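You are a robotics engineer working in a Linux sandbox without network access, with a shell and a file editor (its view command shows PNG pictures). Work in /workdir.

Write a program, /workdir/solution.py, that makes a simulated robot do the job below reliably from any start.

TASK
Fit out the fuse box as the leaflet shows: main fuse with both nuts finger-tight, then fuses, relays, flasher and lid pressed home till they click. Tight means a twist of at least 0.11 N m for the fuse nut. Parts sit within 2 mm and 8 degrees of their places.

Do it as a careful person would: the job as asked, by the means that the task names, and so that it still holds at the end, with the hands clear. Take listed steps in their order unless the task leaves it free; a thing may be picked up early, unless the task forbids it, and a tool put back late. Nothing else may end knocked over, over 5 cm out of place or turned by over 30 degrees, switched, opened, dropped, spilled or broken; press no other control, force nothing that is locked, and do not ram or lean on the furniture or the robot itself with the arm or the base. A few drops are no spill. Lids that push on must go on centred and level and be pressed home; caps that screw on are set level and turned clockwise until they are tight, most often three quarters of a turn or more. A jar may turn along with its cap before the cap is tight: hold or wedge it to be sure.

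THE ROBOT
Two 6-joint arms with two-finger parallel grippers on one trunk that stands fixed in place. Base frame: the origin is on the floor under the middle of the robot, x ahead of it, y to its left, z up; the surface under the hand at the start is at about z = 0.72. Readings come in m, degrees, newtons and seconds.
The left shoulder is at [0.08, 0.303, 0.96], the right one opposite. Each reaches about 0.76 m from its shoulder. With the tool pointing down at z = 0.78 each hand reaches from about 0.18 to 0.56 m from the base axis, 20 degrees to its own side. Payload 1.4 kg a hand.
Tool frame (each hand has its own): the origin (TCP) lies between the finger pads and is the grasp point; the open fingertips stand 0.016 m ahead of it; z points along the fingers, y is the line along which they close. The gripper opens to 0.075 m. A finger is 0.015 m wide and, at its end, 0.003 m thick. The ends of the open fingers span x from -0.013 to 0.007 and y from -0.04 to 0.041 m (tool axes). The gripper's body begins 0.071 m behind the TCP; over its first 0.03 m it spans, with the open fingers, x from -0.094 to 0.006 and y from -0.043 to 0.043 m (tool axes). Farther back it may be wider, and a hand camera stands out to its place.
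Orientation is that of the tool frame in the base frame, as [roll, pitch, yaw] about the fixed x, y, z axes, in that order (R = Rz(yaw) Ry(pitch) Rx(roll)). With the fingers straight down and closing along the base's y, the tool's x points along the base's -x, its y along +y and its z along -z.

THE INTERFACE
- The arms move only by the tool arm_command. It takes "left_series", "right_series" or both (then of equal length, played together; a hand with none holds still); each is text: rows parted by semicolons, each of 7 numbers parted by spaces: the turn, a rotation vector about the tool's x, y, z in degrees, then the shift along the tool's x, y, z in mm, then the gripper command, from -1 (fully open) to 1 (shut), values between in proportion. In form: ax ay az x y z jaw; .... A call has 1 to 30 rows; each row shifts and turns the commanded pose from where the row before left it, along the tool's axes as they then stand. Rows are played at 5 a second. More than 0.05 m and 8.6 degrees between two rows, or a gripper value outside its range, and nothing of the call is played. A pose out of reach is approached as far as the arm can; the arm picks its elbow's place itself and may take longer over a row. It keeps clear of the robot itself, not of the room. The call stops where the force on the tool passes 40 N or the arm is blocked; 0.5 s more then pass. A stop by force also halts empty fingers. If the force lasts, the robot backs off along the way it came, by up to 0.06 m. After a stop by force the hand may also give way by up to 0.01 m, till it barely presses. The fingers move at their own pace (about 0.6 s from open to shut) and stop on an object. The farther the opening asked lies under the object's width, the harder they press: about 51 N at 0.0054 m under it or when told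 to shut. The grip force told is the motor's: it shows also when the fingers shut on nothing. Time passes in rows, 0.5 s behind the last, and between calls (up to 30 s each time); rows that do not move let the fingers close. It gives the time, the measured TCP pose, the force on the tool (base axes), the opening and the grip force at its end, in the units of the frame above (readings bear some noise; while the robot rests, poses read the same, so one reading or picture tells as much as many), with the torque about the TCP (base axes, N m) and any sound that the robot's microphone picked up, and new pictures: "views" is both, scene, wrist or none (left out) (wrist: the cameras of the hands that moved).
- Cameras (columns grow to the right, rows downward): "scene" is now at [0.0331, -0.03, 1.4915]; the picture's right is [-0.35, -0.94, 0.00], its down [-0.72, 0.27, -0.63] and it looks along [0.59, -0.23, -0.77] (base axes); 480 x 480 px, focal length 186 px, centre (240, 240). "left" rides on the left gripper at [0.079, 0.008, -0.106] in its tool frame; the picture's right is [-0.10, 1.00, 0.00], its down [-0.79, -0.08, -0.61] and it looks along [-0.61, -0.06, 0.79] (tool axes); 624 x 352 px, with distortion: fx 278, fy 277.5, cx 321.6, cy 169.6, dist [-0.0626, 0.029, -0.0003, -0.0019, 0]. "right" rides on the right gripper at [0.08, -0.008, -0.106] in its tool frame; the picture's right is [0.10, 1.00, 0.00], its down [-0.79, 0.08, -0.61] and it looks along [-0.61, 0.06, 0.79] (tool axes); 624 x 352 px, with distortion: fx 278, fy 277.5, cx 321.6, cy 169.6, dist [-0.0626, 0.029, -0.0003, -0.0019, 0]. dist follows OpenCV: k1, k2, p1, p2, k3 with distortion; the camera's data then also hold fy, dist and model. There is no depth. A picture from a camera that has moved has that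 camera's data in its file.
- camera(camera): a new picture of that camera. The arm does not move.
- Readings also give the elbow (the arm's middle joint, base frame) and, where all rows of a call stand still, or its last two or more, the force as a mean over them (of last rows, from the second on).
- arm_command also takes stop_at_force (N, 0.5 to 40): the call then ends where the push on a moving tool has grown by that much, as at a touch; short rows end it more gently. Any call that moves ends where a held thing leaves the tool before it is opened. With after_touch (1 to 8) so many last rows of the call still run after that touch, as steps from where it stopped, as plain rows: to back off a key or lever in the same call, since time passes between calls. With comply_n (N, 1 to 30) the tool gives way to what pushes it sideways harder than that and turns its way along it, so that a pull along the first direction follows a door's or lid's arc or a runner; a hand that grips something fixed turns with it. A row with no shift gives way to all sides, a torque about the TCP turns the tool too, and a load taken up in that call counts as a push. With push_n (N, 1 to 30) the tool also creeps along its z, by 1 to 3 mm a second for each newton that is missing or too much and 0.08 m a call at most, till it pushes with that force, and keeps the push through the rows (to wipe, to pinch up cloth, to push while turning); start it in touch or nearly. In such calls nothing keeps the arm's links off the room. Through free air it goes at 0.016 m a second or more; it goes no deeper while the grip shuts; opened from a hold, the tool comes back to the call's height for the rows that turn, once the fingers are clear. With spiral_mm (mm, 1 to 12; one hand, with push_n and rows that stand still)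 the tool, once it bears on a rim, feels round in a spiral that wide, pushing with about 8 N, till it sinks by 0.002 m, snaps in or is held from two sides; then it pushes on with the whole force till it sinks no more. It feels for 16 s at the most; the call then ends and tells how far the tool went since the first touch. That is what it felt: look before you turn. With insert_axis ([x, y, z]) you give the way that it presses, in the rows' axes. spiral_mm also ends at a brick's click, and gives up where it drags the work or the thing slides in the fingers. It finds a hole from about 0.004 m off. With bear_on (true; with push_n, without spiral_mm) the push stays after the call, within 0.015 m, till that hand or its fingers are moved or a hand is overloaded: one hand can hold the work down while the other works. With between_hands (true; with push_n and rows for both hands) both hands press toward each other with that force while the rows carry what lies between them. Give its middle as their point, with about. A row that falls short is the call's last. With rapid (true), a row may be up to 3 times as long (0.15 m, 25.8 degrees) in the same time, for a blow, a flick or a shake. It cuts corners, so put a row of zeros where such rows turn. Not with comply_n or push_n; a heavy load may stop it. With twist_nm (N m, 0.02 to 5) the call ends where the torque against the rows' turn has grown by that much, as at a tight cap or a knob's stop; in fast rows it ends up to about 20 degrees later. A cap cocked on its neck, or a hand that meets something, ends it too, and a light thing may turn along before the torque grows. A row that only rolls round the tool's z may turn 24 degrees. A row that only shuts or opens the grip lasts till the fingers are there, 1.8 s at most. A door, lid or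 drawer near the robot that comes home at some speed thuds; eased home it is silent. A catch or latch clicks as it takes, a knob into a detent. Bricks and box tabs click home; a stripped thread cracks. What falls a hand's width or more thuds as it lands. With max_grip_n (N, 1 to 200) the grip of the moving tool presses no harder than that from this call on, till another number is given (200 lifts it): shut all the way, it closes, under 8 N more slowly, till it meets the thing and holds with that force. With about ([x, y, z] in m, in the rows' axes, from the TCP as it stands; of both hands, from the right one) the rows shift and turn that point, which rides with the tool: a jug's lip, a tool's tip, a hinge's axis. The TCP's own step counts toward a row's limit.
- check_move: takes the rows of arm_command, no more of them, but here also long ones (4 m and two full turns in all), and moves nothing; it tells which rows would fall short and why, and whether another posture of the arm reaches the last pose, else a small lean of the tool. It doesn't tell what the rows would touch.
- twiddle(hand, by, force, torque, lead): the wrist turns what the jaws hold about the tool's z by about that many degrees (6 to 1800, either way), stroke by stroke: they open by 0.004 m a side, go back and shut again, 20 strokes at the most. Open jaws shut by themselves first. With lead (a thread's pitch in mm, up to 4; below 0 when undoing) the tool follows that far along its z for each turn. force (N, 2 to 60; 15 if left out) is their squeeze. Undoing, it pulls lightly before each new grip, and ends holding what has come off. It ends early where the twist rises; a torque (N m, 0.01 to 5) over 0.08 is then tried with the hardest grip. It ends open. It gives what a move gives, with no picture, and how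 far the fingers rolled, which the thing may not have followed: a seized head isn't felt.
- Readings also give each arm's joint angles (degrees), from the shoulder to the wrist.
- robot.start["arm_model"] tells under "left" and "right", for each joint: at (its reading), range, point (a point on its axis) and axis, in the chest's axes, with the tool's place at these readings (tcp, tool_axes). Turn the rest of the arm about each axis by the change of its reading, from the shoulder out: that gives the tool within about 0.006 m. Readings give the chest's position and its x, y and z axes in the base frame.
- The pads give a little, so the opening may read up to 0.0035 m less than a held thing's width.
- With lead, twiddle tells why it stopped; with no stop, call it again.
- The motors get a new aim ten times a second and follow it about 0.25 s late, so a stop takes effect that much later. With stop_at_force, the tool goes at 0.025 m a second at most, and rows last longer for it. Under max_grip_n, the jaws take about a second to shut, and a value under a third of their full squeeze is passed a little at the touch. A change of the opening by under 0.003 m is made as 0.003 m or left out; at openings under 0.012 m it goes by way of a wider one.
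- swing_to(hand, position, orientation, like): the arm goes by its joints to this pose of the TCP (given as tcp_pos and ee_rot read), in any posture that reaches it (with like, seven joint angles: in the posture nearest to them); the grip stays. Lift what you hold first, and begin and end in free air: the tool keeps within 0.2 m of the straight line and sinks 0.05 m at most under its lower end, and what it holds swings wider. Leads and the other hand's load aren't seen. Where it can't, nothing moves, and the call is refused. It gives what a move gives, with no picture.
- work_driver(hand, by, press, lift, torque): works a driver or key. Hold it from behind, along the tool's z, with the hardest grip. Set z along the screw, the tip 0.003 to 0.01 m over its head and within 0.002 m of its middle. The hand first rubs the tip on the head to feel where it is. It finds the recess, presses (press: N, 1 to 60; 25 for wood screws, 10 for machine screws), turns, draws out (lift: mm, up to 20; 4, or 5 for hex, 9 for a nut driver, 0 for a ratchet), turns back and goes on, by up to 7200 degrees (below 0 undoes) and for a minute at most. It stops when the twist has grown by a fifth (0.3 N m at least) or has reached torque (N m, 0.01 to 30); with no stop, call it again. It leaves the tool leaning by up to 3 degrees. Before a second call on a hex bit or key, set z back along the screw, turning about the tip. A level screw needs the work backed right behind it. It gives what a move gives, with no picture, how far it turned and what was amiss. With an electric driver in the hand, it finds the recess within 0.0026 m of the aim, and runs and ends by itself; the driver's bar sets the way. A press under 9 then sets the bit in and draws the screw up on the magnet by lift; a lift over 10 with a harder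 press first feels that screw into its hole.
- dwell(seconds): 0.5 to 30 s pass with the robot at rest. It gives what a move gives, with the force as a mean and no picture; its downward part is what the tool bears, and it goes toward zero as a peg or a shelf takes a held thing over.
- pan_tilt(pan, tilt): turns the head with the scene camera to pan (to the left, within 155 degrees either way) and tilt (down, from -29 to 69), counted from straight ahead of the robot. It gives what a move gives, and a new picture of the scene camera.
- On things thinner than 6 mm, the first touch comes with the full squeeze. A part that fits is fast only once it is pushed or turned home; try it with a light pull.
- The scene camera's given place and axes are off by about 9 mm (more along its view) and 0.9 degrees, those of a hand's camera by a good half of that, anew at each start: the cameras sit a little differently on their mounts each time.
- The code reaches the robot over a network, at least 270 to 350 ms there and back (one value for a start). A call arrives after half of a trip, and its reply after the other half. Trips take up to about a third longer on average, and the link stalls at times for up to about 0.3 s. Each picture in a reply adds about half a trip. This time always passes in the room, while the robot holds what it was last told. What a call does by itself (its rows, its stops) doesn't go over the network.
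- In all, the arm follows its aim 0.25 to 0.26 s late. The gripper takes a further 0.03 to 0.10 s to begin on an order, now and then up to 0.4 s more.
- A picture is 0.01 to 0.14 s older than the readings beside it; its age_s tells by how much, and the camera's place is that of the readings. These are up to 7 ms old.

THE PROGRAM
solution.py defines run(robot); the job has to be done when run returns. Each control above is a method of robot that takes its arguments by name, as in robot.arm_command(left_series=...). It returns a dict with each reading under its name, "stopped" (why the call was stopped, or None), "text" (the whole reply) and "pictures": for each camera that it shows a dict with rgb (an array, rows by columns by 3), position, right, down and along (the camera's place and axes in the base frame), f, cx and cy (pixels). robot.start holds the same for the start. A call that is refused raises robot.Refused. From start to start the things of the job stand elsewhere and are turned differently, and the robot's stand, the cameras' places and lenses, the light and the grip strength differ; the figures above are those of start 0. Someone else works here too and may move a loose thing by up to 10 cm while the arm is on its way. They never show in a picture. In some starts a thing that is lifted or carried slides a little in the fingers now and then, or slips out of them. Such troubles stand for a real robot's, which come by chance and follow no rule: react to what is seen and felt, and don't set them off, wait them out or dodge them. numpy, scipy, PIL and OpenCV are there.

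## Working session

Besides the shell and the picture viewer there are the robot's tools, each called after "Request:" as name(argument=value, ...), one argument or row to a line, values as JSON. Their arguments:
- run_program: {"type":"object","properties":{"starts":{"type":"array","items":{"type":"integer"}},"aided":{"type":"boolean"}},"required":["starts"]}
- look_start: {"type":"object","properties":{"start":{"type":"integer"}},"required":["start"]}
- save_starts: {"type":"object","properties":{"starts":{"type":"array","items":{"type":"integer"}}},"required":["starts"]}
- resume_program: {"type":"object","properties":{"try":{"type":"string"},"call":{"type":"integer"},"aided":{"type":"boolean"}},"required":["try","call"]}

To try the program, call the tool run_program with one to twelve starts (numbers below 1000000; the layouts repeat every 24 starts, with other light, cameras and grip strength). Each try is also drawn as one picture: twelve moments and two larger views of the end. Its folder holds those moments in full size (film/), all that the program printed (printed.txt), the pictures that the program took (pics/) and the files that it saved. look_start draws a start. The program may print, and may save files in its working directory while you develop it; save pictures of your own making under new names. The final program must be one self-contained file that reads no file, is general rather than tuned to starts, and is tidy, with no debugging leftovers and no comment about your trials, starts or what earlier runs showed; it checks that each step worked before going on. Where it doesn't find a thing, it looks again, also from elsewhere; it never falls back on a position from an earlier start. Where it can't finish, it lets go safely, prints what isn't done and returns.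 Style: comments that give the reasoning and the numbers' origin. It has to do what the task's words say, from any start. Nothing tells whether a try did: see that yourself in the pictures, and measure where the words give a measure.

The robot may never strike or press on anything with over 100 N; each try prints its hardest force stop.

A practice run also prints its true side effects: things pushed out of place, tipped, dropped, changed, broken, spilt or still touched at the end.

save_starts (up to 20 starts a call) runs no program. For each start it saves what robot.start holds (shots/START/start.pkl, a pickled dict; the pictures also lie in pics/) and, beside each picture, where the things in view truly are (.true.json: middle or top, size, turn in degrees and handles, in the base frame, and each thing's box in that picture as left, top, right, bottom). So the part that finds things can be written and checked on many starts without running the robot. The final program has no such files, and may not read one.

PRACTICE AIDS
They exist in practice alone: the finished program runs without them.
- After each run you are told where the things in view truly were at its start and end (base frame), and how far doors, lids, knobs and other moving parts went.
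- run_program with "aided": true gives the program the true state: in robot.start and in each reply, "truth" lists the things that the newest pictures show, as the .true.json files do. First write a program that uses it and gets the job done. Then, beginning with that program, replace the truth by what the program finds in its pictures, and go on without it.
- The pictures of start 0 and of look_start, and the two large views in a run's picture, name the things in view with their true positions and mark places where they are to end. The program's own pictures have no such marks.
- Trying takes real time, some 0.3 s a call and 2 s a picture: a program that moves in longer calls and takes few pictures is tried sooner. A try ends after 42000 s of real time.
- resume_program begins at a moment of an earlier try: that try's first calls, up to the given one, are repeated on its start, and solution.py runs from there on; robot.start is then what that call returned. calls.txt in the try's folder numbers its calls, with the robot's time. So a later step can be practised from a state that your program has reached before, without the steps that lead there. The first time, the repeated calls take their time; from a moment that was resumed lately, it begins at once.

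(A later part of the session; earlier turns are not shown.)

```bash
cd /workdir; wc -l src/*; cat src/s7_plan.py
```

```text
    62 src/dbg.py
   194 src/s1_geom.py
    74 src/s1h_shape.py
   371 src/s2_arm.py
   149 src/s3_box.py
   162 src/s3k_kinds.py
    55 src/s4_cal.py
   245 src/s4v_vision.py
   221 src/s5_room.py
   299 src/s6_find.py
   267 src/s7_plan.py
   221 src/s8_work.py
   304 src/s9_fit.py
  2624 total


# ---------------------------------------------------------------- planning
# Most parts lie on their side, and no one grip both lifts them and fits them.  So one hand picks the
# part with its head sticking out, and the other takes it by the head.  A part that lies badly for
# this is first moved to a better place.

RELEASE = 5 * MM        # the fingers open by this much to let go of a fitted part
THREAD = 7.5 * MM       # a nut that rests on its stud is this far above its seat: six turns of an M8 thread
PITCH = 1.25 * MM
NUT_OPENING = 19 * MM   # 2 mm a side beyond its corners
NUT_LIFT = 10 * MM      # the fingers turn back this much higher


def backed(T, distance):
    """Tool poses drawn back, half upward and half along the fingers."""
    way = UP - T[..., :3, 2]
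    return poses(T[..., :3, 3] + distance * way / np.linalg.norm(way, axis=-1, keepdims=True), T[..., :3, :3])


def strain(hand, q):
    """A cost for postures near the joints' limits or with a straight elbow; NaN when out of reach.
    The elbow's steps scatter by 0.25 degrees at a bend of 60, by 0.7 at 35 and by 1.5 at 25."""
    margin = np.minimum(q - hand.limits[:, 0], hand.limits[:, 1] - q).min(-1)
    return np.clip(1 - margin / (20 * DEG), 0, None) + np.clip((44 * DEG / q[..., 2]) ** 3 - 0.4, 0, None)


def gripper_gap(A, a, B, b):
    """The room between two grippers at the poses A and B with the openings a and b, fingertips aside."""
    (ours, our_radii), (theirs, their_radii) = gripper_points(round(a, 3)), gripper_points(round(b, 3))
    ours, our_radii = apply(inv(B) @ A, ours[our_radii > 0]), our_radii[our_radii > 0]
    return min((cKDTree(theirs[their_radii == r]).query(ours, distance_upper_bound=0.15)[0] - our_radii).min() - r
               for r in np.unique(their_radii)[1:])


@functools.lru_cache(maxsize=1)
def meeting_places():
    """Random poses low over the bench between the arms, among which a handover is sought."""
    places = np.random.default_rng(0).uniform([0.26, -0.12, 0.79], [0.40, 0.12, 0.89], (20000, 3))
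    return poses(places, Rotation.random(len(places), random_state=0).as_matrix())


class Planner(Finder):
    def seating(self, hand, part, G, width):
        """The best of the part's equal seats for a hand that holds it by G: cost, pose in the box frame."""
        seats = part.seat @ part.kind.turns
        lift = shift(z=THREAD * (part.kind.name == "nut"))      # a nut is gripped anew as it goes down
        T = self.box @ seats @ G
        cost = strain(hand, hand.postures(T, STRETCHED + 6 * DEG)) + strain(hand, hand.postures(shift(z=part.kind.hover) @ T, STRETCHED))
        cost += 0.3 * (1 + T[:, :3, 0] @ self.box[:3, 0])        # from the front the camera sees most marks
        for k in np.argsort(cost)[:(cost < 9).sum()]:
            if self.room(hand, lift @ T[k], width + RELEASE, [part])[0] > 0.5 * MM:
                return cost[k], seats[k]
        return np.inf, None

    def fitting_grips(self, part, slack=0.7):
        """The hands and grips that can fit the part, from the best to those that cost `slack` more."""
        options = [(self.seating(hand, part, grip.G, grip.width)[0] + abs(grip.lean) / (25 * DEG) + (grip.width > 20 * MM) * 0.5, hand, grip)
                   for hand in self.hands for grip in part.kind.top_grips]
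        options.sort(key=lambda option: option[0])
        return [option for option in options if option[0] < min(options[0][0] + slack, np.inf)]

    def ways(self, part, up, fitting):
        """The hands and grips that can start the part to its seat when it lies with `up` upward."""
        if up[2] > 0.5:
            return fitting
        ways = []
        for grip in () if part.kind.flat else part.kind.offering_grips(up):
            for hand in self.hands:
                costs = (cost for cost, taker, top in fitting
                         if taker is not hand and gripper_gap(grip.G, grip.width + 0.012, top.G, top.width + 0.01) > 8 * MM)
                ways += [(cost + abs(grip.lean) / (40 * DEG), hand, grip) for cost in itertools.islice(costs, 1)]
        return ways

    def grasp_cost(self, hand, part, T, grip, elbow=BENT):
        """Cost of closing the fingers at the pose T, and the opening to come with."""
        cost = strain(hand, hand.postures(T, elbow)) + 0 * strain(hand, hand.postures(backed(T, 0.035), STRETCHED))
        way, best = np.array([backed(T, d) for d in (1.5 * MM, 8 * MM, 20 * MM, 35 * MM)]), (np.inf, None)
        for extra, spare in (0.0, 16 * MM), (0.4, 10 * MM), (1.0, 6 * MM):
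            if cost + extra < min(best[0], 9):
                opening = min(grip.width + spare, FULL_OPENING)
                room = self.room(hand, way, opening, [part] if part.kind.name != "lid" else [], floor=False).min()
                if room > 0.5 * MM and self.room(hand, way[0], opening, [part])[0] > 0:
                    best = min(best, (cost + extra + max(0, 1.5 - room / (2.5 * MM)), opening))
        return best

    def plugged(self, part):
        """Whether the part stands in one of the block's slots."""
        return part.T[2, 2] > 0.9 and apply(part.T, part.kind.foot)[2] < self.level(part.T[:3, 3]) - 3 * MM

    def direct(self, part, fitting):
        """A hand, grip and opening with which the part can go from where it lies to its seat."""
        options = [(cost + extra, hand, grip, opening) for cost, hand, grip in self.ways(part, part.kind.up(part.T), fitting)
                   for extra, opening in [self.grasp_cost(hand, part, part.T @ grip.G, grip)] if extra < 2.5]
        return min(options, key=lambda option: option[0])[1:] if options and not self.plugged(part) else None

    def fetches(self, part):
        """Hands, grips, twists and openings that can lift the part, best first.  Where no grip is in
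        reach, the fingers come twisted against the part and turn it as they close."""
        up, options = part.kind.up(part.T), []
        grips = part.kind.prying_grips() if self.plugged(part) else part.kind.any_grips(up)
        for twists in ([0], [-12, 12], [-25, 25], [-38, 38]):
            for hand, grip, twist in itertools.product(self.hands, grips, np.array(twists) * DEG):
                T = part.T @ pose(R=rot(up * twist)) @ grip.G
                extra, opening = self.grasp_cost(hand, part, T, grip, STRETCHED)
                if extra < 9:
                    options.append((extra + grip.cost + abs(twist) / (15 * DEG), hand, grip, twist, opening))
            if options:
                return sorted(options, key=lambda option: option[0])
        return []

    def prospects(self, part, T):
        """About how hard the part would be to lift at each of the poses T.  Where no grip will do, it is
        still better off nearer to an arm."""
        best = np.full(len(T), 8.0)
        for hand, grip in itertools.product(self.hands, part.kind.any_grips(part.kind.up(part.T))):
            cost = strain(hand, hand.postures(T @ grip.G, STRETCHED)) + grip.cost
            some = np.flatnonzero(cost < best)
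            some = some[self.room(hand, backed(T[some] @ grip.G, 1.5 * MM), min(grip.width + 16 * MM, FULL_OPENING), [part]) > 0]
            best[some] = cost[some]
        reach = np.min([np.linalg.norm((T[:, :3, 3] - hand.shoulder)[:, :2], axis=1) for hand in self.hands], 0)
        return best + np.clip([reach - 0.61, 0.28 - T[:, 0, 3]], 0, None).sum(0) / 0.015

    def dragging(self, part):
        """How the fingertips can drag a part to where it is easier to lift: the hand, the tool's first and
        last pose, and the part's shift.  None if they cannot."""
        angle, length = np.meshgrid(np.arange(0, 360, 15) * DEG, np.arange(0, 0.101, 0.005), indexing="ij")
        moves = np.stack([np.cos(angle), np.sin(angle), 0 * angle], -1) * length[..., None]
        T, skin = poses(part.T[:3, 3] + moves, part.T[:3, :3]), part.kind.shape.edges[0, ::2].astype(np.float32)
        room = np.array([clearances(line, skin, 0 * skin[:, 0], self.solids([part])) for line in T])
        cost = np.clip(0.02 - room, 0, None) / 0.008 + length / 0.06
        cost[np.cumsum(room < min(room[0, 0], 3 * MM) - 1 * MM, 1) > 0] = np.inf
        cost[cost < np.inf] += self.prospects(part, T[cost < np.inf])
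        drags = sorted(((line[k], shifts[k]) for line, shifts in zip(cost, moves) for k in [2 + line[2:].argmin()]), key=lambda drag: drag[0])
        best = np.inf, None
        for (after, move), hand in itertools.product(drags[:14], self.hands):
            for depth, gap, risk in (5.5 * MM, 2.5 * MM, 0), (3 * MM, 0, 3):        # the second way needs less reach
                if after < cost[0, 0] - 0.3 and after + risk < best[0]:
                    extra, path = self.raking(hand, part, move, depth, gap)
                    if after + risk + extra < best[0]:
                        best = after + risk + extra, (hand, path, move)
        return best[1]

    def raking(self, hand, part, move, depth, gap):
        """Cost, and first and last pose, of the shut fingers as they drag a part by `move`.  They come
        down `gap` behind it and `depth` below its top; the part trails them by some 5 mm."""
        way, across, skin = unit(move), np.cross(UP, unit(move)), apply(part.T, part.kind.opaque.edges[0])
        depth = min(np.ptp(skin[:, 2]) - 1 * MM, depth)
        height = skin[:, 2].max() - depth
        lean, roll, side = combinations(np.arange(-40, 79, 2) * DEG, np.arange(-90, 91, 15) * DEG, np.array([-30, -15, 0, 15, 30]) * DEG)
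        R = attitudes(heading(part.T[:3, 3] - hand.shoulder), lean, roll, side)
        points, radii = gripper_points(0.0)
        tips = points[(radii == 0) & (points[:, 2] > 0)] @ R.transpose(0, 2, 1).astype(np.float32)
        bottom = tips[..., 2].min(1)
        ahead = np.where(tips[..., 2] < bottom[:, None] + depth, tips @ way, -1)
        bearing = np.where(ahead > ahead.max(1, keepdims=True) - 3 * MM, tips @ across, np.nan)
        left, right = np.nanmax(bearing, 1), np.nanmin(bearing, 1)
        behind = (skin[skin[:, 2] > height] @ way).min() - gap - ahead.max(1)
        T = poses(np.c_[behind, part.T[:3, 3] @ across - (left + right) / 2, height - bottom] @ [way, across, UP], R)
        cost = 0.5 * strain(hand, hand.postures(T, STRETCHED)) + 0 * strain(hand, hand.postures(backed(T, 0.035), STRETCHED))
        cost += np.clip(2 - (left - right) / (6 * MM), 0, None) + 1 + R[:, 2, 2]        # from a narrow edge it slips aside
        fine = np.argsort(cost)[:min(600, (cost < 99).sum())]
        for first in range(0, len(fine), 16):
            some = fine[first:first + 16]
            for i, radius in itertools.product(some[self.room(hand, T[some], 0.0, [part]) > 0][:6], (np.inf, 0.15)):
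                tip, shifts = apply(T[i], (0, 0, TIP)), np.outer((0.25, 0.5, 0.75, 1.0), move + 5 * MM * way)
                path = np.array([pose(tip + d, rot(np.cross(d, UP) / radius)) @ pose(-tip) @ T[i] for d in shifts])        # or it swings from the wrist
                passed = np.array([*path, backed(T[i], 0.035)])
                if not np.isnan(hand.postures(passed, STRETCHED - 2 * DEG)).any() and self.room(hand, passed, 0.0, [part]).min() > -0.5 * MM:
                    return cost[i], np.array([T[i], path[-1]])
        return np.inf, None

    def from_edge(self, points):
        """How far the points are behind the bench's front edge."""
        return apply(inv(self.box), points)[..., 0] - BENCH.corners[:, 0].min()

    def bare(self, points, without=()):
        """How far around each point the bench is free of things."""
        points = points * (1, 1, 0) + (self.bench + 4 * MM) * UP
        return np.min([np.linalg.norm((np.abs(apply(inv(S), points)) - half).clip(0), axis=1) for S, half in self.solids(without)], 0)

    def free_places(self, part):
        """Places on the bench with room for the part and the fingers, and a cost for each."""
        places = grid(np.arange(0.26, 0.56, 0.02), np.arange(-0.34, 0.35, 0.02), self.bench).reshape(-1, 3)
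        radius = np.linalg.norm(part.kind.shape.corners[:, :2], axis=1).max() if part.kind.flat else part.kind.shape.high[2] * 2
        room = self.bare(places, [part]) - radius
        cost = np.clip(1 - room / 0.04, 0, None) * 2 + np.linalg.norm(places[:, :2] - (0.32, 0), axis=1) * 3
        keep = np.flatnonzero((room > (-0.03 if part.kind.name == "lid" else 0.008)) & (self.from_edge(places) > 0.6 * radius + 0.03))
        keep = keep[np.argsort(cost[keep])[:70]]
        return places[keep], cost[keep]

    def staging(self, part, hand, G, fitting):
        """Where a hand that holds the part by G best lays it down: cost and pose.

        Best is a pose from which it can go to its seat.  A part that lies on a wrong face is laid
        on a better one if the grip allows.
        """
        kind, (places, crowded) = part.kind, self.free_places(part)
        k, yaw = combinations(np.arange(len(places)), np.arange(0, 360, 15) * DEG)
        now, options, opening = kind.up(part.T), [], round(np.ptp(kind.body.corners @ G[:3, 1]) + 0.012, 3)
        turning = 6.0 if self.ways(part, now, fitting) else -6.0
        for up in np.unique([kind.up(turn(y=(180 + lean) * DEG) @ inv(G)) for lean in (-8, 8)], axis=0):
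            topples = abs(up @ {"blade": Z, "main": Y}.get(kind.name, 0 * Z)) > 0.5        # then it should fall the right way
            P = kind.resting(unit(up + 0.35 * topples * kind.ups[0]), places[k, 0], places[k, 1], yaw, self.bench)
            P[:, 2, 3] += self.bench - min(lowest(P[0] @ G, *gripper_points(opening)), apply(P[0], kind.shape.corners)[:, 2].min())
            cost = crowded[k] + strain(hand, hand.postures(P @ G, STRETCHED + 8 * DEG)) + turning * (up @ now < 0.9)
            P, cost = P[cost < 99], cost[cost < 99]
            stuck = 8.0 - 3 * up[2] * kind.flat + 8 * np.linalg.norm(P[:, :2, 3] - (0.32, 0), axis=1)
            options += [(c, T, None) for c, T in zip(cost + stuck, P)]
            for way in self.ways(part, up, fitting)[:12]:
                total = cost + way[0] - fitting[0][0] + 2 * strain(way[1], way[1].postures(P @ way[2].G))
                options += [(total[i], P[i], way) for i in np.argsort(total)[:40] if total[i] < 20]
        options.sort(key=lambda option: option[0])
        for cost, P, way in options[:150] + [option for option in options[150:] if option[2] is None]:
            if self.can_lay(part, hand, P, G, opening) and (way is None or self.grasp_cost(way[1], part, P @ way[2].G, way[2])[0] < 1.5):
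                return cost, P
        return np.inf, None

    def can_lay(self, part, hand, P, G, opening):
        skin = part.kind.shape.edges[0].astype(np.float32)
        return (clearances(P[None], skin, np.zeros(len(skin), np.float32), self.solids([part]))[0] > 8 * MM
                and self.room(hand, P @ G, opening, [part], floor=False)[0] > 5 * MM
                and not np.isnan(hand.postures(shift(z=0.03) @ P @ G, STRETCHED)[0]))

    def meeting(self, giver, taker, fitting):
        """A pose in the air for the part that `giver` holds, and the grip by which `taker` takes it."""
        A, best = inv(giver.grip), (np.inf, None, None)
        places = meeting_places()
        places = places[self.from_edge(places[:, :3, 3]) > 0.07]
        cost = strain(giver, giver.postures(places @ A)) + 3 * (places[:, 2, 3] - 0.79)
        cost += 0.5 * strain(giver, giver.postures(places @ A @ shift(z=-0.05), STRETCHED))
        places, cost = places[cost < 9], cost[cost < 9]
        cost += np.clip(1 - self.bare(places[:, :3, 3]) / 0.05, 0, None)        # where it can be picked up if it falls
        for extra, hand, grip in fitting:
            if hand is taker and extra < best[0] and gripper_gap(A, giver.opening + 0.012, grip.G, grip.width + 0.01) > 6 * MM:
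                away = grip.G @ shift(z=-0.05)
                total = extra + cost + strain(taker, taker.postures(places @ grip.G)) + 0.5 * strain(taker, taker.postures(places @ away, STRETCHED))
                for k in np.argsort(total)[:(total < best[0]).sum()]:
                    if (total[k] < best[0] and self.room(giver, places[k] @ np.array([A, A @ shift(z=-0.05)])).min() > 0.02
                            and self.room(taker, places[k] @ np.array([grip.G, away]), 0.04).min() > 0.02):
                        best = total[k], places[k], grip
        return best[1:]

    def stroke(self, hand, part, height):
        """The best clockwise stroke of a nut at `height` above its seat: tool poses 5 degrees apart.

        The main fuse's body stands 12 mm from the stud, so that a finger can pass it only above its top.
        The open fingers need room only where they come down and where they let go.  Each grip turns the
        nut to the nearest flat, so only whole sixths of a turn count.  In the end a deep grip counts most.
        """
        turns = poses((0, 0, height), Rotation.from_rotvec(np.outer(np.arange(0, -600, -5) * DEG, Z)).as_matrix())
        first, last = np.triu_indices(len(turns), 9)
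        sixths = np.minimum((last - first + 3) // 12, 4 if height > 0.3 * MM else 1)
        gain, best = sixths - 0.07 * np.abs(last - first - 12 * sixths), (0, None)
        for depth, lean in itertools.product((6.5, 5.3, 4.0), (0, 10, -10, 20, -20, 30, 40, 48)):
            T = self.box @ part.seat @ turns @ Grip(part.kind, Z, Y, lean * DEG, depth * MM).G
            cost = strain(hand, hand.postures(T, STRETCHED + 6 * DEG)) + 0 * strain(hand, hand.postures(shift(z=NUT_LIFT) @ T, STRETCHED))
            fine, ends, worth = cost < 9, cost < 9, gain * depth * (1 - abs(lean) / 150)
            if fine.any() and worth.max() > best[0]:
                ends[fine], fine[fine] = [self.room(hand, T[fine], opening, [part]) > 0.3 * MM for opening in (NUT_OPENING, 13 * MM)]
                blocked = np.cumsum(~fine)
                value = worth / (1 + 0.7 * cost[first] + 0.2 * cost[last])
                value[~(ends[first] & ends[last] & (blocked[first] == blocked[last]))] = 0
                k = value.argmax()
                if value[k] > best[0]:
                    best = value[k], T[first[k]:last[k] + 1]
        return best[1]
```

```bash
cd /workdir; cat src/s8_work.py
```

```text
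# ---------------------------------------------------------------- handling

DRAG_PUSH = 2.0         # N; keeps the fingers from riding over a part that they drag
PRY_PUSH = 10.0         # N; with the block's own 4 N, it outweighs the lever's 0.45 N m
AWKWARD = 5.0           # a grip that costs more than this is a last resort


class Handler(Planner):
    def shut(self, hand, width):
        """Closes the fingers; tells whether they hold something of this width.  The pads give by up to 3.5 mm."""
        hand.jaw = 1.0
        hand.play([hand.command] * 3)
        log('shut', hand.side, hand.opening, '%.4f' % width)  #DBG
        return width - 3.5 * MM < hand.opening < width + 2 * MM

    def lower(self, hand, T, within=0.5 * MM):
        """Brings the fingers down until they or their load touch, at about the pose T."""
        way = hand.lever((0, 0, TIP))[1]
        hand.dip(2 * MM + hand.settle(pose(way / way[2] * 2 * MM) @ T, within=within, weight=0.4), 1.2)

    def withdraw(self, hand, distance=0.04):
        """Straight up at first, to get clear of the neighbours; a stretched arm has to draw in as well."""
        path = hand.arc(hand.q + np.array([0, -6, 6, 0, 0, 0]) * DEG)        # at worst: the shoulder up, the elbow in
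        for rise in (0.0, 0.15 * distance, 0.4 * distance):
            corner = shift(z=rise) @ hand.tool()
            with contextlib.suppress(Trouble):
                path = hand.line(corner) + hand.line(backed(corner, distance - rise), start=hand.solve(corner, STRETCHED - 3 * DEG, DEG))
        hand.follow(path)

    def back_away(self, hand):
        """Draws the fingers out from between those of the other hand: 50 mm, or as far as the arm can."""
        q = hand.postures(hand.tool() @ poses(np.outer([1, 2, 3, 4], -12.5 * MM * Z), np.eye(3)), STRETCHED - 4 * DEG, DEG)
        hand.follow(q[~np.isnan(q[:, 0])])

    def check_place(self, hand, part, read):
        view = self.look(hand)
        if (not self.locate(part, view, read) or self.block_astray(view)) and not part.doubted:
            part.doubted = True        # if it is found here again, it was only glare
            raise Trouble("the %s or the block is not where it was" % part.name)

    def approach(self, hand, part, G):
        """Brings the hand to 35 mm from the pose G in the part's frame, and makes sure that the part is there."""
        self.travel(hand, hand.solve(backed(part.T @ G, 0.035)))
        self.check_place(hand, part, True)

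    def close_in(self, hand, part, G):
        """A move ends some millimetres off, so the fingers are set right before they pass the part's top."""
        depth = apply(part.T, part.kind.body.corners)[:, 2].max() - apply(part.T @ G, PAD)[:, 2].min()
        above = backed(part.T @ G, np.clip(depth + 5 * MM, 8 * MM, 30 * MM))
        hand.go(above)
        hand.settle(above, within=1.5 * MM, tries=12)
        self.check_place(hand, part, False)
        if depth > 8 * MM:
            hand.go(backed(part.T @ G, 4 * MM), 5 * MM)

    def drag(self, part, hand, path, move):
        log('DRAG', part.name, hand.side, move / MM, hand.solve(path[0]) / DEG, np.arccos(-path[:, 2, 2]) / DEG, part.T[:3, 3] / MM)  #DBG
        hand.set_opening(0.0)
        start = part.T
        self.approach(hand, part, inv(start) @ path[0])
        T, end = pose((part.T - start)[:3, 3]) @ path        # how it is turned does not matter
        hand.go(backed(T, 12 * MM))
        hand.settle(backed(T, 10 * MM), within=1.5 * MM)
        hand.settle(T, within=1.2 * MM)
        hand.follow(hand.line(end, 4 * MM), learn=False, push=DRAG_PUSH)
        log('dragged', hand.force); shot(hand.view(), [(part.kind.shape, pose(move) @ part.T)], 'dragged', size=150)  #DBG
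        part.T = pose(move) @ part.T
        self.withdraw(hand)
        self.search_again(part)
        log('MOVED', None if part.T is None else (part.T - start)[:3, 3] / MM)  #DBG

    def pick(self, hand, part, grip, opening, twist=0.0, anyhow=False):
        """Lifts a part, unless it lies otherwise than it seemed.  Returns whether it is held as planned.
        If `anyhow`, another hold will do as well."""
        log('PICK', part.name, hand.side, grip.up, grip.G[:3, 1], '%.0f %.0f' % (grip.lean / DEG, twist / DEG), '%.4f %.4f' % (grip.depth, opening))  #DBG
        hand.set_opening(opening)
        G = pose(R=rot(grip.up * twist)) @ grip.G
        expected = part.T @ G
        self.approach(hand, part, G)
        if part.kind.name == "flasher" and abs(grip.up[2]) < 0.5:        # it may have rolled, which does not matter to the grip
            roll = turn(z=heading(part.kind.up(part.T)) - heading(grip.up))
            G, grip = roll @ G, Grip(part.kind, roll[:3, :3] @ grip.up, roll[:3, :3] @ grip.G[:3, 1], grip.lean, grip.depth, grip.out)
        if (np.abs(between(expected, part.T @ G)) > np.array([15, 15, 15, 30, 30, 30]) * U6).any():
            log('OTHERWISE')  #DBG
            return False
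        self.close_in(hand, part, G)
        if grip.touch:
            self.lower(hand, part.T @ G)
        else:
            hand.settle(part.T @ G, weight=0.7)
        planned = self.shut(hand, grip.width)
        if not (planned or anyhow and part.kind.thinnest < hand.opening < opening - 2 * MM):
            hand.set_opening(opening)
            raise Trouble("the fingers missed the " + part.name)
        grasp = inv(hand.tool()) @ part.T @ pose(R=rot(grip.up * twist))
        hand.load, hand.grip, part.source, part.doubted = part, inv(grip.G), part.T, False
        hand.grip[:3, :3] = rot(rotvec(grasp[:3, :3] @ hand.grip[:3, :3].T) * Y) @ hand.grip[:3, :3]        # the pads square the rest
        hand.grip[0, 3] = grasp[0, 3]
        if not grip.touch:
            hand.grip[2, 3] = grasp[2, 3]
        if self.plugged(part):
            self.pry(hand)
        self.withdraw(hand)
        hand.check_load()
        return planned

    def pry(self, hand):
        """The block would come up with a part that is plugged into it.  So the fingers rock on their tips,
        which levers the part out and holds the block down."""
        T = hand.tool()
        side = np.sign(apply(inv(T), self.block[:3, 3])[1])
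        pivot = np.array([0, side * (hand.opening / 2 + 3 * MM), TIP])
        for angle in range(0, 57, 8):        # its pins are 6.5 mm long and begin 5.3 mm from the pivot
            hand.press(T @ pose(pivot) @ turn(x=side * angle * DEG) @ pose(-pivot), pivot, -PRY_PUSH * UP, onward=angle > 0)
            log('pry', between(T, hand.tool()) / U6, hand.force, hand.moment, hand.opening); hand.view()  #DBG
        hand.ease()
        rocked = hand.tool()
        hand.go(shift(z=0.025) @ rocked)
        view = self.look(hand)
        self.paint(view)
        if self.block_astray(view):
            hand.go(rocked)
            hand.load = None
            raise Trouble("the block came up as well")

    def lay(self, hand, P):
        part, T = hand.load, P @ inv(hand.grip)
        log('LAY', part.name, P[:3, 3], part.kind.up(P))  #DBG
        self.travel(hand, hand.solve(shift(z=0.03) @ T))
        hand.go(shift(z=4 * MM) @ T)
        hand.check_load()
        self.lower(hand, T, 1.2 * MM)
        part.T = pose((hand.tool() @ hand.grip - P)[:3, 3] * (1, 1, 0)) @ P
        hand.set_opening(hand.opening + 0.012)
        hand.load = None
        self.withdraw(hand)

    def hand_over(self, giver, fitting):
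        taker, part = self.other(giver), giver.load
        P, grip = self.meeting(giver, taker, fitting)
        if P is None:
            raise Trouble("no handover was found for the " + part.name)
        log('MEET', P[:3, 3], (P @ inv(giver.grip))[:3, 2], (P @ grip.G)[:3, 2], grip.G[:3, 1], '%.0f' % (grip.lean / DEG))  #DBG
        self.in_hand(giver, P @ inv(giver.grip))
        taker.set_opening(grip.width + 0.01)
        P = giver.tool() @ giver.grip
        self.travel(taker, taker.solve(P @ grip.G @ shift(z=-0.05)), alone=False)
        taker.go(P @ grip.G @ shift(z=-0.02))
        taker.settle(P @ grip.G @ shift(z=-0.02), within=1.5 * MM)
        view = self.look(taker)
        Q = read_print(part.kind, self.trace_held(part.kind, P, [view], 4, 1), [view])
        if np.linalg.norm(between(P, Q)[3:]) > 30 * DEG:
            giver.grip = inv(giver.tool()) @ Q
            raise Trouble("the %s is held the wrong way round" % part.name)
        taker.go(Q @ grip.G @ shift(z=-3 * MM))
        taker.settle(Q @ grip.G)
        if not self.shut(taker, grip.width):
            taker.set_opening(grip.width + 0.01)
            raise Trouble("the %s hand missed the %s" % (taker.side, part.name))
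        giver.set_opening(giver.opening + 0.012)
        taker.play([taker.command])
        taker.load, taker.grip, giver.load = part, inv(grip.G), None
        taker.grip[[0, 2], 3] = (inv(taker.tool()) @ Q)[[0, 2], 3]
        self.back_away(giver)
        taker.check_load()
        return taker

    def move(self, part, fetches, fitting):
        """Lifts a part to a better place.  A leaning grip can turn it from a face that is of no use."""
        options, useless = [], not self.ways(part, part.kind.up(part.T), fitting)
        for hand in self.hands:
            own = [option for option in fetches if option[1] is hand]
            for cost, _, grip, twist, opening in own[:4] + [option for option in own[4:] if useless and abs(option[2].lean) > 35 * DEG][:4]:
                options.append((cost + self.staging(part, hand, grip.G, fitting)[0], hand, grip, opening, twist))
        cost, hand, grip, opening, twist = min(options, key=lambda option: option[0])
        if cost == np.inf:
            raise Trouble("there is no place for the " + part.name)
        planned = self.pick(hand, part, grip, opening, twist, anyhow=True)
        if hand.load is not None:
            self.put_down(hand, fitting)
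            if not planned or twist or part.T[2, :3] @ grip.up < 0.97:        # it may have turned or toppled
                self.search_again(part)

    def improve(self, part, fitting, limit):
        """Makes a part easier to take.  It is dragged if the best grip costs more than `limit`; if it
        cannot be got at, its neighbour has to make way."""
        fetches = self.fetches(part)
        dragging = None if fetches and fetches[0][0] < limit else self.dragging(part)
        if dragging is not None:
            return self.drag(part, *dragging)
        if fetches:
            return self.move(part, fetches, fitting)
        gaps = {other: np.linalg.norm(apply(other.T, other.kind.shape.edges[0]) - part.T[:3, 3], axis=1).min()
                for other in self.parts if other is not part and other.T is not None and not other.fitted}
        for other in sorted(gaps, key=gaps.get):
            if gaps[other] < 0.1 and self.fetches(other):
                return self.move(other, self.fetches(other), self.fitting_grips(other))
        raise Trouble("no grip can lift the " + part.name)

    def bring(self, part):
        """Gets the part into a hand that can fit it."""
        for slack, limit in [(0.7, AWKWARD)] * 3 + [(2.0, np.inf)] * 3:
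            fitting = self.fitting_grips(part, slack)
            if not fitting:
                raise Trouble("no grip can fit the " + part.name)
            way = self.direct(part, fitting)
            if way is None:
                self.improve(part, fitting, limit)
                continue
            hand, grip, opening = way
            if self.pick(hand, part, grip, opening):
                return hand if grip.up[2] > 0.5 else self.hand_over(hand, self.fitting_grips(part, slack + 0.5))
        raise Trouble("the %s could not be brought to its seat" % part.name)

    def put_down(self, hand, fitting):
        P = self.staging(hand.load, hand, inv(hand.grip), fitting)[1]
        if P is None and not hand.load.kind.flat:
            raise Trouble("there is no place for the " + hand.load.name)
        self.lay(hand, hand.load.source if P is None else P)
```

```bash
cd /workdir; cat src/s6_find.py
```

```text
# ---------------------------------------------------------------- finding the parts

# Large parts first, so that their pins do not pass for small ones; those that look alike compete.
SEARCH_ORDER = (("lid",), ("main", "relay", "flasher"), ("cartridge",), ("blade",), ("nut",))


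def local_peaks(values, radius, least):
    """The rows and columns of the local maxima, highest first."""
    top = cv2.dilate(values, np.ones((2 * radius + 1,) * 2))
    places = np.argwhere((values == top) & (values > least))
    return places[np.argsort(-values[tuple(places.T)])]


def is_black(T, views):
    """Whether the top of a relay-sized thing is black (0.6 of the bench's brightness or less) or grey (0.9 or more)."""
    top = T[:3, 3] + grid(*[np.arange(-8, 9, 2) * MM] * 2, 12 * MM)
    return bool(np.median([view.colour(view.project(top), "shade") for view in views]) < -0.14)


def gleam(kind, T, views):
    """How much a thing looks like bare steel, from 0 to 1: in places as bright as the bench, in others half as bright."""
    spots = apply(T, 0.9 * kind.shape.skin[kind.colour][0])[None]
    dull, bright = np.mean([np.percentile(view.colour(view.project(spots), "shade"), (5, 85)) for view in views], 0)
    return np.clip([(bright + 0.17) / 0.12, 0.4 + (bright - dull) / 0.6], 0, 1).prod()


class Finder(Room):
    def paint(self, view, wanted=None):
        """Works out the colours of a picture.  Known things that share a part's colour count as unseen."""
        def clear_of(T, *bodies):
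            return view.outside([apply(T, fill(cuboid(body.corners.min(0), body.corners.max(0)), 0.05)) for body in bodies], 1)

        lid = self.parts[-1]
        view.free = view.free * clear_of(np.eye(4), PLATE) * (1 - clear_of(self.box, BENCH))
        if self.leaflet is not None:
            view.free = view.free * clear_of(self.leaflet, brick((-4, -225, 0), (60, 225, 330), None))
        case, block = clear_of(self.box, CASE, LEDGE, *BOLTS, *POSTS), clear_of(self.block, BLOCK)
        bench = 1 - clear_of(self.box, brick((-280, -500, -29), (190, 300, -28), None))
        classify(view, bench * view.free * case * block > 0, clear_of(self.box, FLANGES) == 0)
        haze = 1 if lid.T is None or lid is wanted else clear_of(lid.T, lid.kind.shape.solids[1])
        for colour, seen in ("dark", case * block), ("neutral", case * haze), ("black", case), ("warm", block):
            view.colours[colour][seen == 0] = 128

    def level(self, points):
        """Height of whatever lies under the points, loose things aside."""
        height = np.full(np.shape(points)[:-1], self.bench)
        for body in FLANGES, *BOLTS, CASE, BLOCK:
            flat = apply(inv(self.block if body is BLOCK else self.box), points)[..., :2]
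            low, high = body.corners.min(0), body.corners.max(0)
            height[((flat > low[:2]) & (flat < high[:2])).all(-1)] = self.box[2, 3] + high[2]
        return height

    def rested(self, kind, T):
        """The poses T, raised or lowered until the part bears on what is under it."""
        points = kind.shape.edges[0, ::3] @ T[:, :3, :3].transpose(0, 2, 1)
        heights = (self.level(T[:, None, :3, 3] + 0.85 * points) - points[..., 2]).max(1)
        return poses(np.c_[T[:, :2, 3], heights], T[:, :3, :3])

    def unhidden(self, view, point, without=()):
        """A mask of the pixels in which no known thing stands between the camera and `point`."""
        bodies = []
        for S, half in self.solids([self.parts[-1], *without]):        # the lid is clear
            here, eye = apply(inv(S), [point, view.centre])
            k = (np.abs(here) - half).argmax()        # the face that parts the body from the point
            if 0 < abs(here[k]) - half[k] < 0.08 and eye[k] * np.sign(here[k]) < half[k] and half.max() < 0.15:
                bodies.append(apply(S, fill(cuboid(-half, half), 0.05)))
        return view.outside(bodies, 1)

    def showing(self, views, point, size, count=3):
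        """The views that show a thing of this size at `point` best: whole, near and steep."""
        spots, ranked, clear = cuboid((-size, -size, 0), (size, size, size / 2))[None], [], []
        for view in views:
            ray, share = view.centre - point, view.sample(view.project(point + 1.3 * spots), view.free).mean()
            if ray @ view.T[:3, 2] < 0 and share > 0.6:
                ranked.append((ray @ ray / ray[2] / share ** 4, view))
        for rank, view in sorted(ranked, key=lambda item: item[0])[:2 * count]:
            mask = self.unhidden(view, point)
            share = view.sample(view.project(point + 0.6 * spots), mask).mean()
            if share > 0.3:
                clear.append((rank / share ** 4, view, mask))
        clear.sort(key=lambda item: item[0])
        return [view.masked(mask) for rank, view, mask in clear[:count] if rank < 2.5 * clear[0][0]]

    def find_leaflet(self, views):
        """The leaflet's foot is a long white strip."""
        for view in views:
            self.paint(view)
        cell = 2 * MM
        xs, ys = np.arange(0.1, 0.34, cell), np.arange(-0.4, 0.5, cell)
        paper = evidence(views, apply(self.box, grid(xs, ys, -BOX_HEIGHT)), "neutral")

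        def draw(yaw):
            x, y, _ = np.moveaxis(apply(turn(z=-yaw), grid(np.arange(-30, 31) * cell, np.arange(-125, 126) * cell)), -1, 0)
            return np.where((x > 0) & (np.abs(y) < 0.21), 1, -1).astype(np.float32) * (np.abs(x) < 0.016) * (np.abs(y) < 0.245)

        _, yaw, row, column = best_matches(paper, draw, np.arange(-10, 10.1, 0.5) * DEG)[0]
        self.leaflet = self.box @ shift(xs[row], ys[column], -BOX_HEIGHT) @ turn(z=yaw) @ LEAFLET_LEAN

    def block_astray(self, view):
        """Whether a painted view shows wood where the block should not be."""
        around = apply(self.block, grid(*[np.arange(-0.22, 0.22, 4 * MM)] * 2, BLOCK.corners[:, 2].max()))
        wood = evidence([view.masked(view.outside([apply(self.block, fill(BLOCK.corners, 0.05))]))], around, "wood")
        return (cv2.erode(wood, np.ones((3, 3))) > 0.3).sum() > 8        # more than any brown part makes

    def find_block(self):
        """The block is loose, so it may have been moved."""
        views = self.pictures([(apply(self.block, (0, y, 0)), -UP) for y in (-0.06, 0.06)], 0.28)
        for view in views:
            self.paint(view)
        cell = 2 * MM
        xs, ys = np.arange(-0.3, 0.3, cell), np.arange(-0.56, 0.0, cell)
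        wood = evidence(views, apply(self.box, grid(xs, ys, BLOCK.corners[:, 2].max())), "wood")

        def draw(yaw):
            beyond = (np.abs(apply(turn(z=-yaw), grid(*[np.arange(-78, 79) * cell] * 2))) - BLOCK.corners.max(0))[..., :2].max(-1)
            return (-np.sign(beyond) * (beyond < 0.015)).astype(np.float32)

        _, yaw, row, column = best_matches(wood, draw, np.arange(-90, 90, 2) * DEG)[0]
        T = self.box @ shift(xs[row], ys[column]) @ turn(z=yaw)
        self.block = fit_edges(Shape([BLOCK], False), T, views, np.array([3, 3, 0.1, 0.1, 0.1, 2]) * U6)[0]

    def fit_resting(self, kind, up, point, views):
        """The pose near `point` at which a part that lies with `up` upward best explains the views."""
        score = functools.partial(agreement, kind.shape, views=views)
        x, y, yaw = combinations(point[0] + np.array([-3, 3]) * MM, point[1] + np.array([-3, 3]) * MM, np.arange(0, 360, 15) * DEG)
        T = kind.resting(up, x, y, yaw, self.level(point))
        if kind.name == "flasher":        # it may have rolled
            T = np.concatenate([T @ turn(z=roll * DEG) for roll in (0, 45, 90, 135)])
        T = evolve(score, T, np.array([2, 2, 0, 0, 0, 8]) * U6)
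        around = self.level(point + cuboid((-1, -1, 0), (1, 1, 0)) * kind.shape.high.max() * 1.3)
        level = self.sharpen(kind, T, views, [2, 2, 0.1, 0.1, 0.1, 8])
        if kind.name == "lid" or np.ptp(around) < 1 * MM:
            return level
        T = evolve(score, T[None], np.array([3, 3, 0, 14, 14, 8]) * U6, 7, mend=functools.partial(self.rested, kind))
        leaning = self.sharpen(kind, T, views, [2, 2, 0.7, 5, 5, 8])
        return leaning if leaning[0] > level[0] - 0.03 else level

    def sharpen(self, kind, T, views, spread):
        """Draws the pose onto the edges; returns how well it then fits, and the pose."""
        sharp, _ = fit_edges(kind.shape, T, views, spread * U6, reach=6 if kind.name == "lid" else 3)
        before, after = overlap(kind.shape, T, views), overlap(kind.shape, sharp, views)
        return (after, sharp) if after > before - 0.12 else (before, T)

    def candidates(self, kind, views, ground, any_face):
        """Scores, poses and views of the likeliest parts of a kind that lie on the points `ground`."""
        points = ground + (0, 0, kind.resting(kind.ups[0], 0, 0, 0.0, 0)[2, 3] + 1 * MM)
        plane = evidence(views, points, kind.colour)
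        if kind.name == "lid":        # its dark handle lies in the middle of a haze
            plane = np.minimum(plane, 3 * cv2.blur(evidence(views, points, "haze"), (45, 45)))
        width = np.prod(kind.half) ** (1 / 3) / np.linalg.norm(points[1, 0] - points[0, 0])
        blobs = cv2.GaussianBlur(plane.clip(0), (0, 0), 0.6 * width) - cv2.GaussianBlur(plane.clip(0), (0, 0), 1.5 * width)
        peaks = [point for point in points[tuple(local_peaks(blobs, int(1.5 * width), 0.08).T)] if not self.occupied(point)]
        options = []
        for point in peaks[:9 if kind.colour in ("neutral", "dark") else 5]:
            seen = self.showing(views, point, kind.half.max())
            if seen:
                fits = [self.fit_resting(kind, kind.ups[0], point, seen)]
                if 0.2 < fits[0][0] < 0.6 and kind.colour not in ("neutral", "dark") or any_face:
                    ups = kind.ups[1:-1 if kind.name == "blade" and point[2] < self.bench + 0.015 else None]        # it stands only in a slot
                    fits += [(score - 0.1, T) for up in ups for score, T in [self.fit_resting(kind, up, point, seen)]]
                    log('faces', kind.name, np.array([(s, crispness(kind.shape, T, seen)) for s, T in fits]).ravel())  #DBG
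                score, T = max(fits, key=lambda fit: fit[0] * crispness(kind.shape, fit[1], seen) ** 2)
                options.append((score * gleam(kind, T, seen) if kind.name == "nut" else score, T, seen))
        return [option for option in options if self.possible(kind, option[1])]

    def possible(self, kind, T):
        """Black things may pass for the lid's handle, but then the lid would be inside a fixture."""
        points = apply(shift(z=6 * MM) @ T, kind.shape.edges[0]).astype(np.float32)
        return kind.name != "lid" or clearances(np.eye(4)[None], points, 0 * points[:, 0], self.solids(self.parts))[0] > -5 * MM

    def occupied(self, point):
        bodies = [bounds(body, part.T) for part in self.parts if part.T is not None for body in part.kind.shape.solids]
        return any(np.all(np.abs(apply(inv(S), point)) < half + 3 * MM) for S, half in bodies + [bounds(post, self.box) for post in POSTS])

    def detect(self, views, least, any_face=False):
        """Places those parts that are missing and that the views show with a score over `least`."""
        for view in views:
            self.paint(view)
        ground = apply(self.box, grid(np.arange(-0.32, 0.32, 2 * MM), np.arange(-0.56, 0.52, 2 * MM)))
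        ground[..., 2] = self.level(ground)
        for names in SEARCH_ORDER:
            missing = [part for part in self.parts if part.T is None and part.kind.name in names]
            options = [(*option, kind) for kind in dict.fromkeys(part.kind for part in missing) for option in self.candidates(kind, views, ground, any_face)]
            for score, T, seen, kind in sorted(options, key=lambda option: -option[0]):
                part = next((part for part in missing if part.T is None and part.kind is kind and part.black in (None, is_black(T, seen))), None)
                if score > 0.15: log('cand', kind.colour, kind.name, '%.2f' % score, apply(inv(self.box), T[:3, 3]) / MM, part is not None and not self.occupied(T[:3, 3]))  #DBG
                if part is not None and score > least and not self.occupied(T[:3, 3]):
                    part.T = read_print(kind, T, views, self.bodies(self.parts[-1:]))
                    part.score = score  #DBG
            if missing and "lid" in names:
                for view in views:
                    self.paint(view)

    def survey(self, step=0.0):
        """Views of the whole bench around the box; `step` shifts them."""
        places = [(x, y) for x in (-0.22, -0.11, 0.0, 0.1, 0.19) for y in (0.27, 0.1, -0.07, -0.24, -0.41)] + [(-0.08, 0.44), (0.1, 0.44)]
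        return self.pictures([(apply(self.box, (x - step / 2, y + step, -BOX_HEIGHT)), -UP) for x, y in places], 0.26)

    def close_looks(self, parts):
        """Near views of parts; of those with print on their head, from both ends."""
        return self.pictures([(part.T[:3, 3], unit(-UP + side * part.T[:3, 2] * (1, 1, 0))) for part in parts
                              if part.kind.name != "lid" for side in ((0.8, -0.8) if part.kind.name in PRINTED else (0,))], 0.17)

    def confirm(self, views, any_face):
        """Takes near views of all that might be a missing part, and places those that hold up."""
        for view in views:
            self.paint(view)
        if any(map(self.block_astray, views)):
            self.find_block()
        for _ in range(2):
            missing = [part for part in self.parts if part.T is None]
            self.detect(views, 0.15, any_face)
            guessed = [part for part in missing if part.T is not None]
            if guessed:
                views += self.close_looks(guessed)
                for part in guessed:
                    part.T = None
                self.detect(views, 0.33, any_face)
            if not guessed or all(part.T is not None for part in missing):
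                break

    def search(self, wanted, near=None):
        """Finds the wanted parts: first around the point `near`, then all over the bench."""
        if near is not None:
            spots = near * (1, 1, 0) + self.bench * UP + np.array([(-0.05, 0, 0), (0.05, 0.04, 0), (0.05, -0.04, 0)])
            self.confirm(self.pictures([(spot, -UP) for spot in spots], 0.24), True)
        for step in (0.0, 0.08, -0.05):
            if any(part.T is None for part in wanted):
                views = self.survey(step)
                if self.leaflet is None:
                    self.find_leaflet(views)
                for part in self.parts:        # one may have been moved, or taken for another
                    part.T = part.T if part.fitted else None
                self.confirm(views, near is not None or step != 0)
        for part in wanted: log('FOUND', part.name, *(() if part.T is None else ('%.2f' % part.score, part.T[:3, 3], part.T[2, :3])))  #DBG

    def search_again(self, part):
        near, part.T = None if part.T is None else part.T[:3, 3], None
        self.search([part], near)

    def locate(self, part, view, read=True):
        """Corrects a lying part's pose by a near view.  Returns False if that shows it is not there."""
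        kind, turning = part.kind, 3 if part.kind.name == "flasher" else 7        # a round thing looks alike from all sides
        self.paint(view, part)
        view = view.masked(self.unhidden(view, part.T[:3, 3], [part]))
        shown = view.sample(view.project(apply(part.T, kind.opaque.edges[:1])), view.free).mean()
        T = evolve(functools.partial(agreement, kind.shape, views=[view]), part.T[None], np.array([2.5, 2.5, 0.5, 0, 0, turning]) * U6)
        score, T = self.sharpen(kind, T, [view], [2, 2, 0.7, 0.5, 0.5, turning])
        T = slide(T, part.T, view, np.array([2, 2, 0.7]))
        better = crispness(kind.shape, T, [view]) > 0.9 * crispness(kind.shape, part.T, [view])
        log('locate', part.name, '%.2f shown %.2f' % (score, shown), better, (T - part.T)[:3, 3] / MM, rotvec(T[:3, :3] @ part.T[:3, :3].T) / DEG); shot(view, [(kind.shape, T)], 'loc %.2f %.2f %d' % (score, shown, better))  #DBG
        if better and score > (0.25 if shown > 0.8 else 0.45):
            part.T = read_print(kind, T, [view], self.bodies([part, self.parts[-1]])) if read else T
        return score > 0.25 or shown < 0.6

    def trace_held(self, kind, T, views, sideways, depth):
        """The pose of a held part as the last view has it.  It is sought within 6 mm along the tool's x, and
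        `sideways` mm along its y; `depth` tells how likely it is to be off along z, compared with x."""
        view, bare = copy.copy(views[-1]), [copy.copy(view) for view in views]
        fingers = [(Solid(corners / MM, None), hand.tool()) for hand in self.hands for corners in finger_solids(hand.opening + 1.5 * MM)]
        for other in bare:
            other.T, other.free = view.T, view.outside([])
        self.paint(view)
        view = view.masked(view.outside([apply(S, body.corners) for body, S in fingers], 2))
        steps = grid(np.arange(-6, 6.1, 0.25), np.linspace(-sideways, sideways, int(6 * sideways) + 1)).reshape(-1, 3)
        options = poses(T[:3, 3] + steps @ view.tool[:3, :3].T * MM, T[:3, :3])
        score = match_edges(kind.opaque, T, bare, fingers, options[:, :3, 3] - T[:3, 3]) - 0.08 * np.log(1 + (steps ** 2).sum(1))
        if kind.colour not in ("neutral", "dark"):
            area, right, wrong = coverage(kind.shape, options, [view])[:, 0]
            score += 6 * (right - wrong) / area
        seen = slide(options[score.argmax()], T, view, np.array([1, min(sideways / 3, 1), depth]), view.tool[:3, :3])
        log('held', view.hand.side, '%.2f' % score.max(), (seen - T)[:3, 3] @ view.tool[:3, :3] / MM); shot(bare[-1], [(kind.opaque, seen)], 'hand'); keep_held(view, kind, T, self)  #DBG
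        return seen

    def in_hand(self, hand, T):
        """Goes to the pose T, and sees whether the held part has slid.  A picture from a little to the
        side tells its edges from those of the things behind it."""
        aside = T @ poses(cuboid((5, 5, 0), (-5, -5, 0)) * MM, np.eye(3))
        self.travel(hand, hand.solve(aside[np.nan_to_num(hand.postures(aside, STRETCHED)[:, 2]).argmax()]))
        kind, first = hand.load.kind, self.look(hand)
        hand.go(T)
        view = self.look(hand)
        hand.check_load()
        seen = self.trace_held(kind, view.tool @ hand.grip, [first, view], 0.7, 0.6)
        hand.grip = inv(view.tool) @ (read_print(kind, seen, [view]) if kind.name == "flasher" else seen)
        hand.grip[1, 3] = np.clip(hand.grip[1, 3], -0.7 * MM, 0.7 * MM)        # the fingers centre it

    def box_in(self, view):
        """The box's pose as a picture has it, or else as the last one had it."""
        hand, covers = view.hand, [(part.kind, part.T) for part in self.parts if part.fitted]
        if hand.load is not None:
            covers.append((hand.load.kind, view.tool @ hand.grip))
        box = sight_box(view, self.box, [apply(inv(self.box) @ T, body.corners).clip((-1, -1, 0)) for kind, T in covers
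                                         for body in kind.shape.solids[:1 if kind.name == "lid" else None]])     # the lid is clear
        log('box', *(() if box is None else (view.marks[0], between(self.box, box) / U6)))  #DBG
        hand.box = hand.box if box is None else box
        return hand.box
```

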